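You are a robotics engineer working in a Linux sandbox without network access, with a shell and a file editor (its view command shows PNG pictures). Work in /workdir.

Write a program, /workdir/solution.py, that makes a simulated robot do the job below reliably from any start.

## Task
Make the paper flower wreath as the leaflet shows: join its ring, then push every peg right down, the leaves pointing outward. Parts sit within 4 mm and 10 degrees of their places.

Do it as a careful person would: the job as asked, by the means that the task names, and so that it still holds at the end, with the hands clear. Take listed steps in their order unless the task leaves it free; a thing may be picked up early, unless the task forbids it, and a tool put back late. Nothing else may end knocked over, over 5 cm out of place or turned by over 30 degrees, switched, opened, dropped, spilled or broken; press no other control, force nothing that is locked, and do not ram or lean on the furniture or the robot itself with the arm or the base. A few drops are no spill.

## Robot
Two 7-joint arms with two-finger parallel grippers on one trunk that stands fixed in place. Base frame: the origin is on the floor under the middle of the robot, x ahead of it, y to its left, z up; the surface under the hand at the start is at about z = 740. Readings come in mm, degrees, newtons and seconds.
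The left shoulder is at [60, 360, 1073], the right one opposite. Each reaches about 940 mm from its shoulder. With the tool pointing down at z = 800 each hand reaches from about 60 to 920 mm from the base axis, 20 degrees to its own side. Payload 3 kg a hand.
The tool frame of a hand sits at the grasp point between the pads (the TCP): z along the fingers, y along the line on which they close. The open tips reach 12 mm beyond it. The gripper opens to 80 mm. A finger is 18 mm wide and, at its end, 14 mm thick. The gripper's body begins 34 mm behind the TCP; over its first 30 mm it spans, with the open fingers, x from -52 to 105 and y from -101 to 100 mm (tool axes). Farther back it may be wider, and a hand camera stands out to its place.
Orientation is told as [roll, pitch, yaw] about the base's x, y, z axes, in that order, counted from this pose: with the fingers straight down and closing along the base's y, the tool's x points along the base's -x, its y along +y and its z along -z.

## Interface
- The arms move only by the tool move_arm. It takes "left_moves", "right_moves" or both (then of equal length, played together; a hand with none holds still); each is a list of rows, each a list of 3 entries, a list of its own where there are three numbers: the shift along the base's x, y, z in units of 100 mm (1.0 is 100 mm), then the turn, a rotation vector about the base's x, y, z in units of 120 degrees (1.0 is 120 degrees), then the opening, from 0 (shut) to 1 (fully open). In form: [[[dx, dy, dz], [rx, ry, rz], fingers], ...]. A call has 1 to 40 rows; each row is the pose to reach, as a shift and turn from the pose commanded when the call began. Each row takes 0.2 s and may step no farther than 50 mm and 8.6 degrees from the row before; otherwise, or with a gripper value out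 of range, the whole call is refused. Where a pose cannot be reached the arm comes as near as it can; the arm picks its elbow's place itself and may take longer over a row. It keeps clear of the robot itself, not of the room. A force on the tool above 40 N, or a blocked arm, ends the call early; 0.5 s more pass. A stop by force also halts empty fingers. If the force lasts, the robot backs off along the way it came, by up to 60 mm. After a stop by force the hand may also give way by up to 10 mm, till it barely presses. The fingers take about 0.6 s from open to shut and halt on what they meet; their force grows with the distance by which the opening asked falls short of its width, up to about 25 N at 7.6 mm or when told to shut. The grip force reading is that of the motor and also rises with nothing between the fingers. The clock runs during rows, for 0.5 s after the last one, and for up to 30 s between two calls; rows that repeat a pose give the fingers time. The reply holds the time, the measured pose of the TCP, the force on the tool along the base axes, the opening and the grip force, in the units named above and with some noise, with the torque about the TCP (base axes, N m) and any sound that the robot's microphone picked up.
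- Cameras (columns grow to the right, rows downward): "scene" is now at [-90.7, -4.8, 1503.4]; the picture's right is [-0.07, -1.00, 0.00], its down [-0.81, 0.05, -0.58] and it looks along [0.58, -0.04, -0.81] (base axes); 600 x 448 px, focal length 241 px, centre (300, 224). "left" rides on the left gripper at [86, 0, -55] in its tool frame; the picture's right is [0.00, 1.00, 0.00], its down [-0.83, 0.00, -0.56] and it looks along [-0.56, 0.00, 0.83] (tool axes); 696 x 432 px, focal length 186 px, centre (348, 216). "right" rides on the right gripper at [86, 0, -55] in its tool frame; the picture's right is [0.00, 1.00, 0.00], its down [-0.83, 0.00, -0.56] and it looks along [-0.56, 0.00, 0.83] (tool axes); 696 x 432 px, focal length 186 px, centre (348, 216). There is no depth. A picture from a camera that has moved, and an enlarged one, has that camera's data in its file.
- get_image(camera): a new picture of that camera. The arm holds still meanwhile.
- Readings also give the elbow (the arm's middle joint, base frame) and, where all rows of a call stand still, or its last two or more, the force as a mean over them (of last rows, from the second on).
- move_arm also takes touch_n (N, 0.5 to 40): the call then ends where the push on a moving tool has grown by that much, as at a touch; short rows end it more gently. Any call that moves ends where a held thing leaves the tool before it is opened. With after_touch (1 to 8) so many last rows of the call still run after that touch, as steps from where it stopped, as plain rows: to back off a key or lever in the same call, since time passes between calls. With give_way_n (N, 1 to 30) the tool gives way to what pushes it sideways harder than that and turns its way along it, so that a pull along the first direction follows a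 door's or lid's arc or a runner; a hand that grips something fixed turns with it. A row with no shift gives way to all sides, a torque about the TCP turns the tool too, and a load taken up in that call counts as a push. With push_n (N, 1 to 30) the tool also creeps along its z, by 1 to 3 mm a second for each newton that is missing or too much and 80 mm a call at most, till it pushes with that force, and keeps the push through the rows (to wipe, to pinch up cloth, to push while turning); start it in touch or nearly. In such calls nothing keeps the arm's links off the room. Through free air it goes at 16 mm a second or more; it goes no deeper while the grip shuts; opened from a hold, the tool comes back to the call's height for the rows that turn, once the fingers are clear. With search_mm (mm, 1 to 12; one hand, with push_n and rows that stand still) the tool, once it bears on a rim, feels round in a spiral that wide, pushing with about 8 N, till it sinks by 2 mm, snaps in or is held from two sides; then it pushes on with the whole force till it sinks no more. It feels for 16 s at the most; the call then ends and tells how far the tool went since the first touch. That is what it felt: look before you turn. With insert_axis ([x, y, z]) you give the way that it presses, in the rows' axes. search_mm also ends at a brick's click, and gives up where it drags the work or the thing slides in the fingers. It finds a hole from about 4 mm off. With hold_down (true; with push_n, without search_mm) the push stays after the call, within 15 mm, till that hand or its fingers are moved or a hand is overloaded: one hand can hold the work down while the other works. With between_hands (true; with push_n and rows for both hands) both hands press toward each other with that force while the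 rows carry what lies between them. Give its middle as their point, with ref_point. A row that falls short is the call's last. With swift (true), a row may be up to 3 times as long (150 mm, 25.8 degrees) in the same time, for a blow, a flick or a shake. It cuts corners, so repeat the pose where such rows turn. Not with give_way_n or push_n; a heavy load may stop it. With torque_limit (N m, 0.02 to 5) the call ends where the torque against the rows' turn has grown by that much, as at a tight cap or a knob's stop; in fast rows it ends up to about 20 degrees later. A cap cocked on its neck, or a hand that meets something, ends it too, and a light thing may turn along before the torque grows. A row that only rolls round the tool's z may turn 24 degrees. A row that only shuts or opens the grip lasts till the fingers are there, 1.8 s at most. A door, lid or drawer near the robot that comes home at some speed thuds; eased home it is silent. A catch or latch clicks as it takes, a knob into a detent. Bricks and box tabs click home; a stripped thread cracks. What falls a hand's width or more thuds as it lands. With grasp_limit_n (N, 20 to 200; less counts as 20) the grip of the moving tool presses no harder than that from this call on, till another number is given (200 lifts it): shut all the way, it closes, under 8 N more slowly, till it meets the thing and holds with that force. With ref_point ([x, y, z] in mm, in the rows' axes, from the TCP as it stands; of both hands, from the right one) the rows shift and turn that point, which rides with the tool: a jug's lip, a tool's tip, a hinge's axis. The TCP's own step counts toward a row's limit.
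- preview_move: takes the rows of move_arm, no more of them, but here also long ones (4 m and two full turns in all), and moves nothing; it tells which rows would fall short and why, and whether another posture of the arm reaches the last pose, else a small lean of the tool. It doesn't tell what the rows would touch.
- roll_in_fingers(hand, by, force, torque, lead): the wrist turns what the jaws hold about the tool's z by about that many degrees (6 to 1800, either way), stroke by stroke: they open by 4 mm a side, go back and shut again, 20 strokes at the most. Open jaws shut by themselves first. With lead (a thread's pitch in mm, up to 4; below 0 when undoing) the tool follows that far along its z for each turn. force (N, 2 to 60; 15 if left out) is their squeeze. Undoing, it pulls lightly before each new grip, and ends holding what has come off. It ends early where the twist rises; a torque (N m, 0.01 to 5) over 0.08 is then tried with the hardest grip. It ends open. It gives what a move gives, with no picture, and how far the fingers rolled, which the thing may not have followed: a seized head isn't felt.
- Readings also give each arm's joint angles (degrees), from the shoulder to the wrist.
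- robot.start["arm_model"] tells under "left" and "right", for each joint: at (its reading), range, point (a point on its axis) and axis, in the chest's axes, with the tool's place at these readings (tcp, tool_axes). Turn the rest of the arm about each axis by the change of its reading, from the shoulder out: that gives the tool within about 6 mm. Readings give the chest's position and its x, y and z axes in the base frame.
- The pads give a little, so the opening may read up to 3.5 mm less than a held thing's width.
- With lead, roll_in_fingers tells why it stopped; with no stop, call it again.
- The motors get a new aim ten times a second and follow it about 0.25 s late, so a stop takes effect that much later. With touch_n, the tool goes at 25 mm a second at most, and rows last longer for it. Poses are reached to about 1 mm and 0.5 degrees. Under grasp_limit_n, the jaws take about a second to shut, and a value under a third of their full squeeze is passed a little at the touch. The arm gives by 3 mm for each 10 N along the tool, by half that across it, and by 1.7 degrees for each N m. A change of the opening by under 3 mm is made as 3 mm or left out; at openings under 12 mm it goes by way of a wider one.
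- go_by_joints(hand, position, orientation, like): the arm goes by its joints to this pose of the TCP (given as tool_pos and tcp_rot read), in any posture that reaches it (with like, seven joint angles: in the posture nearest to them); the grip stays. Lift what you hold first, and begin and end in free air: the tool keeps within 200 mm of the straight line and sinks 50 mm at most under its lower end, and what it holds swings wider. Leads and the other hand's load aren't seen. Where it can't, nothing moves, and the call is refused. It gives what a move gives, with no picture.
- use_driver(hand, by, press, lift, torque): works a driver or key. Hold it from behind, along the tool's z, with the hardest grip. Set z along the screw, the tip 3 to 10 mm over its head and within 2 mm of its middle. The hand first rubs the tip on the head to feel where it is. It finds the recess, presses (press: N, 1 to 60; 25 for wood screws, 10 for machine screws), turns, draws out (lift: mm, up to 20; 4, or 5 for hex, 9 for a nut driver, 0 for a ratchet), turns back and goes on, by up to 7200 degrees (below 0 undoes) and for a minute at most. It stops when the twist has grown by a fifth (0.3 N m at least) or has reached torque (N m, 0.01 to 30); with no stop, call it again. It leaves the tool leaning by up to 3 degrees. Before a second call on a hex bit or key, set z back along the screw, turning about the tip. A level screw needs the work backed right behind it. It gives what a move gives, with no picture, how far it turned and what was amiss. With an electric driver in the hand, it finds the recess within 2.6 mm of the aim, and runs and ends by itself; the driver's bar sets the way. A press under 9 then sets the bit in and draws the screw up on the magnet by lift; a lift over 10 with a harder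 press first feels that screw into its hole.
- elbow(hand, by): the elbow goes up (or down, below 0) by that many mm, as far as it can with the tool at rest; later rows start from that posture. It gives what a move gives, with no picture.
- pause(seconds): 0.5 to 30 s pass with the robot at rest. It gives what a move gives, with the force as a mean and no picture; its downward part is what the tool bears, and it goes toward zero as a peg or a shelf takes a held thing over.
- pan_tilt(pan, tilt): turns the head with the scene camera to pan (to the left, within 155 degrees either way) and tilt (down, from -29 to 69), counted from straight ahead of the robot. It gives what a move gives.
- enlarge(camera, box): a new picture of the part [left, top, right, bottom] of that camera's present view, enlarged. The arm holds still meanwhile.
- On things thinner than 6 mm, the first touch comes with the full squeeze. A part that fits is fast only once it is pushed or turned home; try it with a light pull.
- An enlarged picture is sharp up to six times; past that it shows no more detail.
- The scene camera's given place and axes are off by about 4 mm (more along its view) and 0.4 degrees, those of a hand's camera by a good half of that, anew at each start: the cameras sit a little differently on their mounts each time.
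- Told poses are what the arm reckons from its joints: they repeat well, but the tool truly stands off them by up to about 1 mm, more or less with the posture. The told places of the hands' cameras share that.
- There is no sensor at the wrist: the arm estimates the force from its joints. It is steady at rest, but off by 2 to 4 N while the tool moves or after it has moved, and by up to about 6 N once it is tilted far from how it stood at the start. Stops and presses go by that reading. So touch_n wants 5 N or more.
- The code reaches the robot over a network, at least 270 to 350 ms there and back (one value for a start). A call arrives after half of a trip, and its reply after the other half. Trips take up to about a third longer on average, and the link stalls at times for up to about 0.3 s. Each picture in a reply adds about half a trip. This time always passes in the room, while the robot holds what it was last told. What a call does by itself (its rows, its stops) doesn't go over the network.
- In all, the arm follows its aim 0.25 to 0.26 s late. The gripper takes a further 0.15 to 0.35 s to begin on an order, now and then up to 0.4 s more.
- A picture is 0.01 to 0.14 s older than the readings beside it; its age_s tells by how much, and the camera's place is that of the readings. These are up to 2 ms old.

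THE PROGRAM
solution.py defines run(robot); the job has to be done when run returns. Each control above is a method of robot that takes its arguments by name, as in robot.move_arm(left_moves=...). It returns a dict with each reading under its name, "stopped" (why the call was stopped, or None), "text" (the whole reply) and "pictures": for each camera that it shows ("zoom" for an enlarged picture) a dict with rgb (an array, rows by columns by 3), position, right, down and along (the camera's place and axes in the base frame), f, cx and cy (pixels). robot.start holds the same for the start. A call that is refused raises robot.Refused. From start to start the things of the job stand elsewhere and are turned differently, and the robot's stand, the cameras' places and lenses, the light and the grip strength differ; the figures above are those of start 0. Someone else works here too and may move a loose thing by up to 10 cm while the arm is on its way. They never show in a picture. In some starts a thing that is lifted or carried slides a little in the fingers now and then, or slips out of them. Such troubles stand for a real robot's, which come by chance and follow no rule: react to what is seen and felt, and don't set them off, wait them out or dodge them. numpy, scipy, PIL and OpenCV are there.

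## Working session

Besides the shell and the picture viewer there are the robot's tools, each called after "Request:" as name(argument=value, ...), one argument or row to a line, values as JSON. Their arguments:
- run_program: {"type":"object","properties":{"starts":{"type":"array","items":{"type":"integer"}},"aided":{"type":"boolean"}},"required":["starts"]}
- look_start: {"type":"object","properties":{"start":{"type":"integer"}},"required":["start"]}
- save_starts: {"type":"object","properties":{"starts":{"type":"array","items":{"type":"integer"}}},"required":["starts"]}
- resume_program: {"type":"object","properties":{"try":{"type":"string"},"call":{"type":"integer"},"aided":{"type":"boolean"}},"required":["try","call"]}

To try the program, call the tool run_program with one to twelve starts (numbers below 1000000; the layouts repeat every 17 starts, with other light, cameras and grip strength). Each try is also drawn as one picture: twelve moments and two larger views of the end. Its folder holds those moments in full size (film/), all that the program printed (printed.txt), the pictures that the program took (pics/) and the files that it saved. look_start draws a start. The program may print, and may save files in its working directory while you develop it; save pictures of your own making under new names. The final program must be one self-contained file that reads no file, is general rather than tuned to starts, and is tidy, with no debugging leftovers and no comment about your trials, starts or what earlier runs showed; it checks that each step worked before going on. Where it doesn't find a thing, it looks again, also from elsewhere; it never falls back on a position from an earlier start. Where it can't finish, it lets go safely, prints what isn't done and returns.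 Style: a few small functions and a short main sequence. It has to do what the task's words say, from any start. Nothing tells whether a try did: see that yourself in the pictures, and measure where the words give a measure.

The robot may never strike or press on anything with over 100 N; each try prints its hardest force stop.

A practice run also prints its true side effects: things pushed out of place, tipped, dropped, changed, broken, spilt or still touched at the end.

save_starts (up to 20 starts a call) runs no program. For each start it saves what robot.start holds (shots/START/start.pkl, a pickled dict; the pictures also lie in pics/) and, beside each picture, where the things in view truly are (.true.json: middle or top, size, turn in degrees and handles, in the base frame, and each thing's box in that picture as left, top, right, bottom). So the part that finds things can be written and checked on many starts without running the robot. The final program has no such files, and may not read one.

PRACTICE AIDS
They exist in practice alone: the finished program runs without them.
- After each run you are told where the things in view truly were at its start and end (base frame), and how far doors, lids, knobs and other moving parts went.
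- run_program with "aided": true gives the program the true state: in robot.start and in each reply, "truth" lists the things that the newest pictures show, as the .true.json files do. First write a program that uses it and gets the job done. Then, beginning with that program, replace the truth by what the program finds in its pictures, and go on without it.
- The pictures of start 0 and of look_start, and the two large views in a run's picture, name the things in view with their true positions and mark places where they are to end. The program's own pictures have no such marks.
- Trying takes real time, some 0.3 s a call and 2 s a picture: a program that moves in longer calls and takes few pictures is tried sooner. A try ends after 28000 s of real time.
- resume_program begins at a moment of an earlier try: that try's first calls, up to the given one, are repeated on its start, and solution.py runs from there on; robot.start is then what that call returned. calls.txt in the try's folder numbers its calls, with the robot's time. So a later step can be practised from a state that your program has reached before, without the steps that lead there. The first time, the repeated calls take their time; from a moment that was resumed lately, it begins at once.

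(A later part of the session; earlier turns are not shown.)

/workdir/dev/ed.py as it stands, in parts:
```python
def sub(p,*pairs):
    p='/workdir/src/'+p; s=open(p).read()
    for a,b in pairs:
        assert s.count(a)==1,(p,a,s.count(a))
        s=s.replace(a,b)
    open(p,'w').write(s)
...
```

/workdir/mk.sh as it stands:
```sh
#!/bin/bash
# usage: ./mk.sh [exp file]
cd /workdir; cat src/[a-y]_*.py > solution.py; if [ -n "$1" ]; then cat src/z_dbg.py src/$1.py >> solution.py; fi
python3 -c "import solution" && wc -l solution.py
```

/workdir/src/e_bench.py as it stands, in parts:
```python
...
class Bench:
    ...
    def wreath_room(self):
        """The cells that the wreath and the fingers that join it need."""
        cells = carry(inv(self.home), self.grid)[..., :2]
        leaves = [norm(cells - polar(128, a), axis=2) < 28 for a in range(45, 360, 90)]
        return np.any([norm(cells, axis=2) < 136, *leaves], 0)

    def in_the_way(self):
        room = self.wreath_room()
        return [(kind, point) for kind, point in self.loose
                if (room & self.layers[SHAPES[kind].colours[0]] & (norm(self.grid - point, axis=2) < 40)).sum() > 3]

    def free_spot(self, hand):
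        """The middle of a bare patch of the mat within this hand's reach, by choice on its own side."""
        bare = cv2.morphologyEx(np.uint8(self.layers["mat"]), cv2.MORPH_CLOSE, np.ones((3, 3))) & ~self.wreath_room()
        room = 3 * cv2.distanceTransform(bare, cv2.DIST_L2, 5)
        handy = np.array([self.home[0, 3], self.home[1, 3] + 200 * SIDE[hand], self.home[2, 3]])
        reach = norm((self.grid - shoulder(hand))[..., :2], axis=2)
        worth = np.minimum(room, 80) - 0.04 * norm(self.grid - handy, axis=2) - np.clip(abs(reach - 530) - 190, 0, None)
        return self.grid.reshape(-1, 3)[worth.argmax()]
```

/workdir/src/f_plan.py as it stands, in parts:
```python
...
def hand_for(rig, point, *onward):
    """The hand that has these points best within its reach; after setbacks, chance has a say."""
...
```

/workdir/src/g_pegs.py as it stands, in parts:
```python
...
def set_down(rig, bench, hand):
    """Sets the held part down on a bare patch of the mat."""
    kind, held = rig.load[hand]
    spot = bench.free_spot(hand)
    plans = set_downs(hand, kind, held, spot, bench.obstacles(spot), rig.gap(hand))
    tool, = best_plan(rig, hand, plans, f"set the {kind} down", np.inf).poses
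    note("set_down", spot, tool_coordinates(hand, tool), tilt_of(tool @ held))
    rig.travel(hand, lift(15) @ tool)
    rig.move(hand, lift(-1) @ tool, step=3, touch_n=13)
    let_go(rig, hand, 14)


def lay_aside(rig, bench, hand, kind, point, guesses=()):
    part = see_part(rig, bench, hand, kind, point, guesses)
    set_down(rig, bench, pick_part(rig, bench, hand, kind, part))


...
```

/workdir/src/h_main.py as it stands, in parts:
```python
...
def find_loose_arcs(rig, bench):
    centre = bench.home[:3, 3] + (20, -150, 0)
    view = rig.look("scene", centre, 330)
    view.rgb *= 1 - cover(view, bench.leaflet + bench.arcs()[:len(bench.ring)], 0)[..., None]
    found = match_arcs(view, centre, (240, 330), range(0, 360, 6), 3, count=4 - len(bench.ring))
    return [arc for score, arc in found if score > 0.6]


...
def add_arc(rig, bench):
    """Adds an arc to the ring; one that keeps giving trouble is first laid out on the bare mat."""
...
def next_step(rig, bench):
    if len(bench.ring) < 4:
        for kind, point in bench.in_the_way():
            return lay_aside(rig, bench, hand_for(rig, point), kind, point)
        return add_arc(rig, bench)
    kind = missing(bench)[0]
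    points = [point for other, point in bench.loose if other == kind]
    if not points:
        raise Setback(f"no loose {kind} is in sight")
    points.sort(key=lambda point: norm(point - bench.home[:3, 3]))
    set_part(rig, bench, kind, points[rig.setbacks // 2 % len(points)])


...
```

```bash
cd /workdir && cat src/d_shapes.py src/z_dbg.py src/exp6.py src/exp7.py; cat dev/ed.py
```

```text
# ------------------------------------------------------------------ shapes of things
# A part's frame lies at the tip of its peg, with z up the peg and x along its leaves or loops.

class Shape:
    """A thing as convex solids, each given by its colour and its corners, and the bulk that it takes up besides."""

    def __init__(self, *solids, bulk=()):
        self.colours = [colour for colour, _ in solids]
        solids = [np.array(corners, float) for _, corners in solids]
        self.corners, self.bounds = np.vstack(solids), np.cumsum([0, *map(len, solids)])
        self.middles = np.array([corners.mean(0) for corners in solids])
        self.middle = self.middles[0]
        chords = np.vstack([np.linspace(c, c[:, None], 9).reshape(-1, 3) for c in (*bulk, *solids)])
        self.points = chords[np.unique(chords // 6, axis=0, return_index=True)[1]]

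    def outlines(self, view, pose):
        """Each solid's colour and outline in sixteenths of a pixel, the farthest first."""
        local = inv(view.pose) @ pose
        pixels = np.int32(16 * view.pixels(carry(local, self.corners)).clip(-4000, 4000))
        return [(self.colours[k], cv2.convexHull(pixels[self.bounds[k]:self.bounds[k + 1]]))
                for k in np.argsort(-norm(carry(local, self.middles), axis=1))]


def turned(*profile, sides=16):
    """The corners of a post with this profile of (radius, z)."""
    return np.array([(*polar(r, 45 + 360 * k / sides), z) for r, z in profile for k in range(sides)])


def band(*profile):
    """The corners of a strip with this profile of (x, half width, z)."""
    return np.array([(x, side * half, z) for x, half, z in profile for side in (1, -1)], float)


def leaf(angle, length, half, rise):
    profile = (0, 1, 15), (0.22, 0.75 * half, 16), (0.45, half, 16 + rise), (0.72, 0.7 * half, 15 + rise), (1, 0.5, 13)
    return "green", carry(frame((5, 0, 0), (0, 0, angle)), band(*[(s * length, h, z) for s, h, z in profile]))


def arc_solids():
    return [("green", [(*polar(r, b), z) for r in (66.65, 112.65) for b in ends for z in (0, -ARC_THICKNESS)])
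            for ends in ((-9, 9), (9, 24), (24, 39), (-9, -24), (-24, -38), (-38, -51))] + [
        ("green", carry(spin(129) @ frame((0, -MID_RADIUS, 0)),
                        band(*[(x, half, z) for x, half in ((0, 7.5), (18, 13)) for z in (0, -ARC_THICKNESS)])))]


ROUND_PEG = "wood", turned((3, 0), (3.9, 2), (3.9, 13))
SQUARE_PEG = "wood", turned((3.5, 0), (4.95, 2.2), (4.95, 13), sides=4)
CALYX = "green", turned((6, 13), (9.5, 20))
HEAD = turned((23, 21), (23, 44))
LOOP = (7, 7, 17), (18, 9.3, 15.3), (30.3, 12.1, 17.8), (36.5, 12.6, 22), (31.5, 12.3, 30.3), (26, 10.3, 34), (7, 6, 28.5)
SHAPES = {
    "sprig": Shape(leaf(0, 61, 14, 2), leaf(30, 47, 11, 1), leaf(-30, 47, 11, 1),
                   ("green", turned((6, 13), (6, 21))), SQUARE_PEG,
                   ("white", turned((5.5, 20), (7.5, 23), (7.5, 29), (3, 33.5), sides=8))),
    "zinnia": Shape(("magenta", turned((12, 20.5), (24, 23), (22.3, 30), (18.2, 36), (11.6, 40.3))),
                    ("yellow", turned((7, 40), (6.5, 43), (3, 44.5), sides=8)), CALYX, ROUND_PEG, bulk=[HEAD]),
    "marigold": Shape(("yellow", turned((14, 21), (25.5, 22.5), (25, 27), (21.7, 34), (14.4, 42), (10, 43))),
                      CALYX, ROUND_PEG, bulk=[HEAD]),
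    "bow": Shape(("red", band((-7.3, 8, 13), (7.3, 8, 13), (-7.3, 8, 31), (7.3, 8, 31))), SQUARE_PEG,
                 *[("red", band(a, b) * (side, 1, 1)) for a, b in zip(LOOP, LOOP[1:]) for side in (1, -1)]),
    "arc": Shape(*arc_solids()),
    "hanger": Shape(*arc_solids(), ("green", band(*[(x, 20, z) for x in (110, 153.6) for z in (0, -ARC_THICKNESS)]))),
    "leaflet": Shape(("white", band((0, 210, 0), (148, 210, 257)))),
}
ROUND = ("zinnia", "marigold")


def tip_reach(gap):
    """How far the fingertips reach beyond the tool's centre; they come forward as they close."""
    return 16 - gap / 20


def fingers(gap):
    finger = band((-9, 7.5, tip_reach(gap)), (9, 7.5, tip_reach(gap)), (-10, 7.5, -30), (10, 7.5, -30))
    return Shape(*[("hand", finger + (0, side * (gap / 2 + 7.5), 0)) for side in (1, -1)])


def cover(view, things, margin, colour=None):
    """The pixels that these (shape, pose) take up, or their solids of one colour, with a margin in mm."""
    mask = np.zeros(view.rgb.shape[:2], np.float32)
    for shape, pose in things:
        depths = carry(inv(view.pose) @ pose, shape.corners)[:, 2]
        for own, outline in shape.outlines(view, pose) if depths.min() > 10 else ():
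            if colour in (None, own):
                cv2.fillConvexPoly(mask, outline, 1, shift=4)
                cv2.polylines(mask, [outline], True, 1, int(2 * margin * view.focal / depths.mean()) + 1, shift=4)
    return mask


# ------------------------------------------------------------------ fitting shapes to pictures

class Sight:
    """What a view says for and against each of a shape's colours.

    It says nothing where known things have the same colour, nor where things hide the view.
    """

    def __init__(self, view, shape, near, known=(), hiding=(), peg_weight=1):
        self.view, self.shape = view, shape
        self.pixel_area = (carry(inv(view.pose), near)[2] / view.focal) ** 2
        names, colours = list(dict.fromkeys(shape.colours)), view.colours()
        colours["magenta"] = np.maximum(colours["magenta"], colours["red"])  # in the shade it turns red
        self.inks = {name: tuple((name == other) * (peg_weight if name == "wood" else 1.0) for other in names)
                     for name in names}
        self.evidence = np.dstack([(2 * colours[name] - 1) * (1 - cover(view, known, 2, name)) for name in names])
        self.evidence *= 1 - cover(view, hiding, 1)[..., None]

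    def score(self, pose):
        """The area (mm²) in which the shape at this pose agrees with the view, less that in which it doesn't."""
        outlines = self.shape.outlines(self.view, pose)
        left, top, width, height = np.array(cv2.boundingRect(np.vstack([o for _, o in outlines]))) // 16
        corner = np.int32([max(left, 0), max(top, 0)])
        evidence = self.evidence[corner[1]:max(top + height + 2, 0), corner[0]:max(left + width + 2, 0)]
        if not evidence.size:
            return 0.0
        canvas = np.zeros_like(evidence)
        for colour, outline in outlines:
            cv2.fillConvexPoly(canvas, outline - 16 * corner, self.inks[colour], shift=4)
        return float(np.einsum("ijk,ijk", canvas, evidence)) * self.pixel_area


def climb(score, spread, rounds, size=32):
    """The parameters near zero with the best score, found by an evolution strategy."""
    mean, covariance = np.zeros(len(spread)), np.diag(np.square(spread, dtype=float))
    for _ in range(rounds):
        samples = RANDOM.multivariate_normal(mean, covariance, size)
        best = samples[np.argsort([-score(x) for x in samples])[:size // 4]]
        covariance = 0.6 * covariance + 0.4 * (best - mean).T @ (best - mean) / len(best)
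        mean = best.mean(0)
    return mean


def refine(sights, pose, spread, rounds):
    """The best (score, pose) near this pose."""
    def score(x):
        moved = nudged(pose, x, shape.middle)
        sunk = TABLE_Z - 2 - carry(moved, shape.corners)[:, 2].min()
        return np.mean([sight.score(moved) for sight in sights]) - 20 * max(sunk, 0)

    shape = sights[0].shape
    x = climb(score, spread, rounds)
    return score(x), nudged(pose, x, shape.middle)


def likely_turns(kind):
    """A coarse set of all the ways in which a part can lie."""
    tilts = [np.eye(4), DOWN] + [frame(turn=(*polar(tilt, towards), 0))
                                 for tilt in (25, 50, 90, 130, 160) for towards in range(0, 360, 45)]
    return [tilt @ spin(a) for tilt in tilts for a in range(0, {"sprig": 360, "arc": 360, "bow": 180}.get(kind, 1), 20)]


def fit_part(views, kind, near, known, hiding, guesses):
    """The (score, pose) of a part that lies near this point."""
    shape = SHAPES[kind]
    coarse, fine = ([Sight(view.shrunk(factor), shape, near, known, hiding) for view in views] for factor in (5, 2))
    grid = np.stack([plan_grid((*near[:2], z), 36, 3) for z in range(745, 796, 3)])
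    filled = np.min([[s.view.plan(s.evidence[..., 0], layer) for layer in grid] for s in fine], 0).clip(0)
    centre = grid.reshape(-1, 3)[gaussian_filter(filled, 4, mode="constant").argmax()]
    poses = [frame(centre) @ turn @ frame(-shape.middle) for turn in likely_turns(kind)]
    poses.sort(key=lambda pose: -sum(sight.score(pose) for sight in coarse))
    spread = np.array([4, 4, 4, 12, 12, 0 if kind in ROUND else 12])
    for count, rounds in ((150, 2), (25, 5), (4, 10)):
        found = [refine(coarse, pose, spread, rounds) for pose in (*guesses, *poses[:count])]
        poses = [pose for _, pose in sorted(found, key=lambda fit: -fit[0])]
    score, pose = refine(fine, poses[0], spread / 3, 20)
    if kind in ROUND and tilt_of(pose) < 15:
        pose = frame(carry(pose, shape.middle) - shape.middle)
    return score, pose


import pickle
from PIL import Image
np.set_printoptions(precision=2, suppress=True, linewidth=200)
def dump(name, view, **more):
    d = dict(vars(view)); d['rgb'] = None
    Image.fromarray(np.uint8((view.rgb * 215).clip(0, 255))).save(name + '.jpg', quality=96, subsampling=0)
    pickle.dump(dict(view=d, **more), open(name + '.pkl', 'wb'))
def six(T): return np.r_[T[:3, 3], turn_of(T)]
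def rep(rig, hand, tag=''):
    s = rig.state
    print(tag, 't', s['t'], tool_coordinates(hand, rig.pose(hand)), 'F', s[hand + '_contact_force'], 'gap', s[hand + '_finger_gap'], s['stopped'] or '',
          ' | '.join(l for l in s['text'].split('\n') if l and not l.startswith(('left_', 'right_', 't:', 'chest', 'head', 'left joints', 'right joints'))))
class Spy:
    def __init__(s, r): s.r = r; s.start = r.start; s.Refused = r.Refused; s.n = 0; s.log = open('spy.txt', 'w')
    def __getattr__(s, name):
        def call(**kw):
            out = getattr(s.r, name)(**kw); s.n += 1; CALLS[0] = s.n
            note = ' | '.join(l for l in out.get('text', '').split('\n') if l and not l.startswith(('left_', 'right_', 't:', 'chest', 'head', 'left joints', 'right joints')))
            hs = [h for h in HANDS if h + '_moves' in kw or kw.get('hand') == h]
            print(s.n, name, out.get('t'), *[(h[0], len(kw.get(h + '_moves', [])), out.get(h + '_tool_pos'), out.get(h + '_tcp_rot'), out.get(h + '_contact_force'), out.get(h + '_finger_gap'), out.get(h + '_gripper_force'), out.get(h + '_elbow'), np.round(out.get(h + '_joint angles', [])).astype(int).tolist()) for h in hs], note[:400] if name not in ('enlarge', 'get_image') else '', file=s.log, flush=True)
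            return out
        return call
NOTES = [0]
def note(tag, *a, view=None, views=None, **more):
    NOTES[0] += 1
    for key in ('known', 'leaflet'):
        if key in more: more[key] = [([n for n, q in SHAPES.items() if q is sh][0], p) for sh, p in more[key]]
    if view is not None: dump(f'n{NOTES[0]:03d}_{tag}', view, **more)
    for k, v in enumerate(views or ()): dump(f'n{NOTES[0]:03d}_{tag}{k}', v, **more)
    with open('log.txt', 'a') as f: print(NOTES[0], f'c{CALLS[0]}', tag, *[np.round(x, 2) if isinstance(x, (float, np.floating)) else x for x in a], file=f)
CALLS = [0]
_run = run
def run(robot):
    spy = Spy(robot)
    if len(robot.start.get('pictures') or ()) < 3:
        spy.start = dict(robot.pause(seconds=0.5)); spy.start['pictures'] = {c: robot.get_image(camera=c)['pictures'][c] for c in ('scene', *HANDS)}
    _run(spy)
# fault injection: each arc is dropped once on its way to the ring; stops when the ring is closed
import os
_rng = np.random.default_rng(int(abs(hash(os.getcwd())) % 100000))
_dropped = set()
_set_arc, _travel, _next = set_arc, Rig.travel, next_step
def set_arc(rig, hand, ring, arc, end):
    rig.drop = len(ring) not in _dropped and not is_entered(arc, ring[-1], "socket")
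    if rig.drop: _dropped.add(len(ring))
    return _set_arc(rig, hand, ring, arc, end)
def travel(self, hand, goal, opening=None):
    if getattr(self, 'drop', 0) and self.load[hand]:
        self.drop = False
        poses = list(self.path(hand, self.route(hand, goal), 40)); poses = poses[:max(3, int(len(poses) * _rng.uniform(0.3, 1.05)))]
        while len(poses) > 20:
            self.state = self.robot.move_arm(**{hand + "_moves": self.rows(hand, poses[:10])}); poses = poses[10:]
        rows = self.rows(hand, poses)
        for r in rows[-3:]: r[2] = 0.8
        self.state = self.robot.move_arm(**{hand + "_moves": rows}); self.opening[hand] = 64
        note("DROP", self.pose(hand)[:3, 3])
        raise Setback("dropped on purpose")
    return _travel(self, hand, goal, opening)
Rig.travel = travel
def missing(bench): return [] if len(bench.ring) == 4 else ["sprig"]
def missing(bench): return [] if len(bench.ring) == 4 else ["sprig"]
def sub(p,*pairs):
    p='/workdir/src/'+p; s=open(p).read()
    for a,b in pairs:
        assert s.count(a)==1,(p,a,s.count(a))
        s=s.replace(a,b)
    open(p,'w').write(s)
def between(p,a,b,new):
    p='/workdir/src/'+p; s=open(p).read(); i=s.index(a); j=s.index(b,i) if b else len(s); open(p,'w').write(s[:i]+new+s[j:])
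```

```bash
cd /workdir && python3 - <<'E'
exec(open('dev/ed.py').read())
sub('e_bench.py',
('''    def free_spot(self, hand):
        """The middle of a bare patch of the mat within this hand's reach, by choice on its own side."""
        bare = cv2.morphologyEx(np.uint8(self.layers["mat"]), cv2.MORPH_CLOSE, np.ones((3, 3))) & ~self.wreath_room()
''','''    def free_spot(self, hand, kind):
        """The middle of a bare patch of the mat within this hand's reach, by choice on its own side."""
        bare = cv2.morphologyEx(np.uint8(self.layers["mat"]), cv2.MORPH_CLOSE, np.ones((3, 3)))
        if kind != "arc":
            bare[self.wreath_room()] = 0
'''))
sub('g_pegs.py',('bench.free_spot(hand)','bench.free_spot(hand, kind)'))
sub('h_main.py',('if score > 0.6]','if score > 0.6 - 0.03 * rig.setbacks]'),
('''        for kind, point in bench.in_the_way():
            return lay_aside(rig, bench, hand_for(rig, point), kind, point)
        return add_arc(rig, bench)
''','''        strays = bench.in_the_way()
        if not strays or rig.setbacks >= 5:
            return add_arc(rig, bench)
        kind, point = strays[rig.setbacks % len(strays)]
        return lay_aside(rig, bench, hand_for(rig, point), kind, point)
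'''))
E
./mk.sh exp7; ls runs | tail -5; cat runs/031*/log.txt | cut -c1-160 | head -30
```

```text
1435 solution.py
029_start207
029_start208
029_start209
030_start203
031_start203
1 c12 cal left 731 [555.56 -24.5  767.     0.     0.    -0.02] [-0.42  0.95 -0.3  -0.    0.03  0.06]
2 c21 cal right 598 [555.02 -25.31 767.     0.     0.    -0.11] [ 0.51 -2.18  2.42 -0.17 -0.07  0.27]
3 c25 survey 3 spr[675. 134.] spr[ 681. -214.] spr[672. 362.] spr[ 711. -415.] zin[387. 320.] zin[489. 335.] zin[567. 260.] zin[ 447. -208.] mar[573. 182.] mar[
4 c28 see_arc 142 [554.78 -25.16 767.48   0.17   0.16  -0.1 ]
5 c32 see_arc 143 [554.22 -24.4  766.03   0.59  -0.71  89.56]
6 c32 ends [ 0.27  0.07 -0.46]
7 c38 survey 2 spr[675. 134.] spr[ 681. -214.] spr[672. 362.] spr[ 711. -415.] zin[387. 320.] zin[489. 335.] zin[567. 260.] zin[ 447. -208.] mar[573. 182.] mar[
8 c41 see_arc 142 [554.56 -24.6  766.26   0.48  -0.71  89.56]
9 c45 see_arc 113 [404.43 -16.89 766.55  -0.37  -0.19 -72.99]
10 c45 ends [-25.73 186.22   2.32]
11 c52 tap 0 61 57 [-11.2   10.04  25.75] [-0.34 -0.35 -0.09]
12 c61 tap 1 83 41 [ 0.13 -0.95 18.3 ] [-0.22 -0.26 -0.13]
13 c66 tap 2 83 42 [ 0.21 -0.59 18.21] [-0.23 -0.28 -0.15]
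14 c78 tap 3 88 43 [-0.56 -0.32 18.2 ] [-0.22 -0.28 -0.11]
15 c85 tap 4 83 41 [-0.08 -0.32 18.3 ] [-0.21 -0.28 -0.15]
16 c90 tap 5 81 42 [-0.01 -0.5  18.22] [-0.18 -0.22 -0.1 ]
17 c102 tap 6 81 43 [ 0.36 -0.55 18.2 ] [-0.24 -0.22 -0.09]
18 c114 tap 7 92 43 [-0.23 -0.39 18.28] [-0.25 -0.24 -0.09]
19 c119 tap 8 81 41 [-0.   -0.29 18.23] [-0.23 -0.24 -0.11]
20 c126 tap 9 81 40 [-0.   -0.82 18.23] [-0.2  -0.22 -0.14]
21 c133 tap 10 83 40 [ 0.06 -0.6  18.21] [-0.2  -0.24 -0.05]
22 c139 tap 11 86 38 [-0.36 -1.32 18.2 ] [-0.18 -0.2  -0.04]
23 c142 SETBACK the joint did not go together None
24 c157 survey 2 spr[675. 134.] spr[ 681. -214.] spr[672. 362.] spr[ 711. -415.] zin[387. 320.] zin[489. 335.] zin[567. 260.] zin[ 447. -208.] mar[573. 182.] ma
25 c160 see_arc 150 [554.25 -23.9  765.93   0.52  -0.69  89.2 ]
26 c164 see_arc 110 [404.47 -17.11 766.66  -0.34  -0.01 -72.8 ]
27 c164 ends [-28.11 186.78   2.58]
28 c171 tap 0 60 55 [-10.11  11.36  26.02] [-0.18 -0.32 -0.34]
29 c175 tap 1 83 36 [-0.56 -1.3  18.26] [-0.2  -0.31 -0.35]
30 c180 tap 2 84 40 [ 0.32 -0.4  18.21] [-0.1  -0.29 -0.37]
```

Request:
resume_program(
  try="029_start203",
  call=114,
)

```text
start 203: the program ran to its end; ended at 814 s after 438 calls; force stops 0; side effects: none; picture: runs/032_start203/film.png
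truly, at the start (base frame, mm): wreath arc middle [426.0, -319.0, 758.0], turned -90.0 degrees; wreath arc middle [501.0, -319.0, 758.0], turned -90.0 degrees; wreath arc middle [576.0, -319.0, 758.0], turned -90.0 degrees; leaf sprig middle [672.0, 358.0, 764.0], turned -110.0 degrees; leaf sprig middle [681.0, 136.0, 758.0], turned -123.0 degrees; leaf sprig middle [675.0, -212.0, 764.0], turned -100.0 degrees; leaf sprig middle [715.0, -413.0, 756.0], turned -81.0 degrees; paper zinnia middle [402.0, 330.0, 771.0], turned -17.0 degrees; paper marigold middle [425.0, 262.0, 772.0], turned -90.0 degrees; paper zinnia middle [503.0, 340.0, 772.0], turned -90.0 degrees; paper marigold middle [438.0, 151.0, 771.0], turned 149.0 degrees; paper zinnia middle [477.0, 70.0, 771.0], turned 80.0 degrees; paper marigold middle [503.0, 262.0, 772.0], turned -90.0 degrees; paper zinnia middle [581.0, 262.0, 772.0], turned -90.0 degrees; paper marigold middle [581.0, 184.0, 772.0], turned -90.0 degrees; ribbon bow middle [579.0, 374.0, 766.0], turned -148.0 degrees
truly, at the end (base frame, mm): wreath arc middle [478.0, -17.0, 758.0], turned 89.0 degrees; wreath arc middle [562.0, 54.0, 758.0], turned -1.0 degrees; wreath arc middle [550.0, -100.0, 758.0], turned 179.0 degrees; leaf sprig middle [672.0, 358.0, 764.0], turned -110.0 degrees; leaf sprig middle [681.0, 136.0, 758.0], turned -123.0 degrees; leaf sprig middle [675.0, -212.0, 764.0], turned -100.0 degrees; leaf sprig middle [715.0, -413.0, 756.0], turned -81.0 degrees; paper zinnia middle [402.0, 330.0, 771.0], turned -17.0 degrees; paper marigold middle [425.0, 262.0, 772.0], turned -90.0 degrees; paper zinnia middle [503.0, 340.0, 772.0], turned -90.0 degrees; paper marigold middle [438.0, 151.0, 771.0], turned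 149.0 degrees; paper zinnia middle [445.0, -207.0, 766.0], turned -30.0 degrees; paper marigold middle [503.0, 262.0, 772.0], turned -90.0 degrees; paper zinnia middle [581.0, 262.0, 772.0], turned -90.0 degrees; paper marigold middle [581.0, 184.0, 772.0], turned -90.0 degrees; ribbon bow middle [579.0, 374.0, 766.0], turned -148.0 degrees
Trying again: the joint did not go together.
Trying again: the joint did not go together.
The wreath is done.
```

```bash
cd /workdir && ./mk.sh exp0
```

```text
1435 solution.py
```

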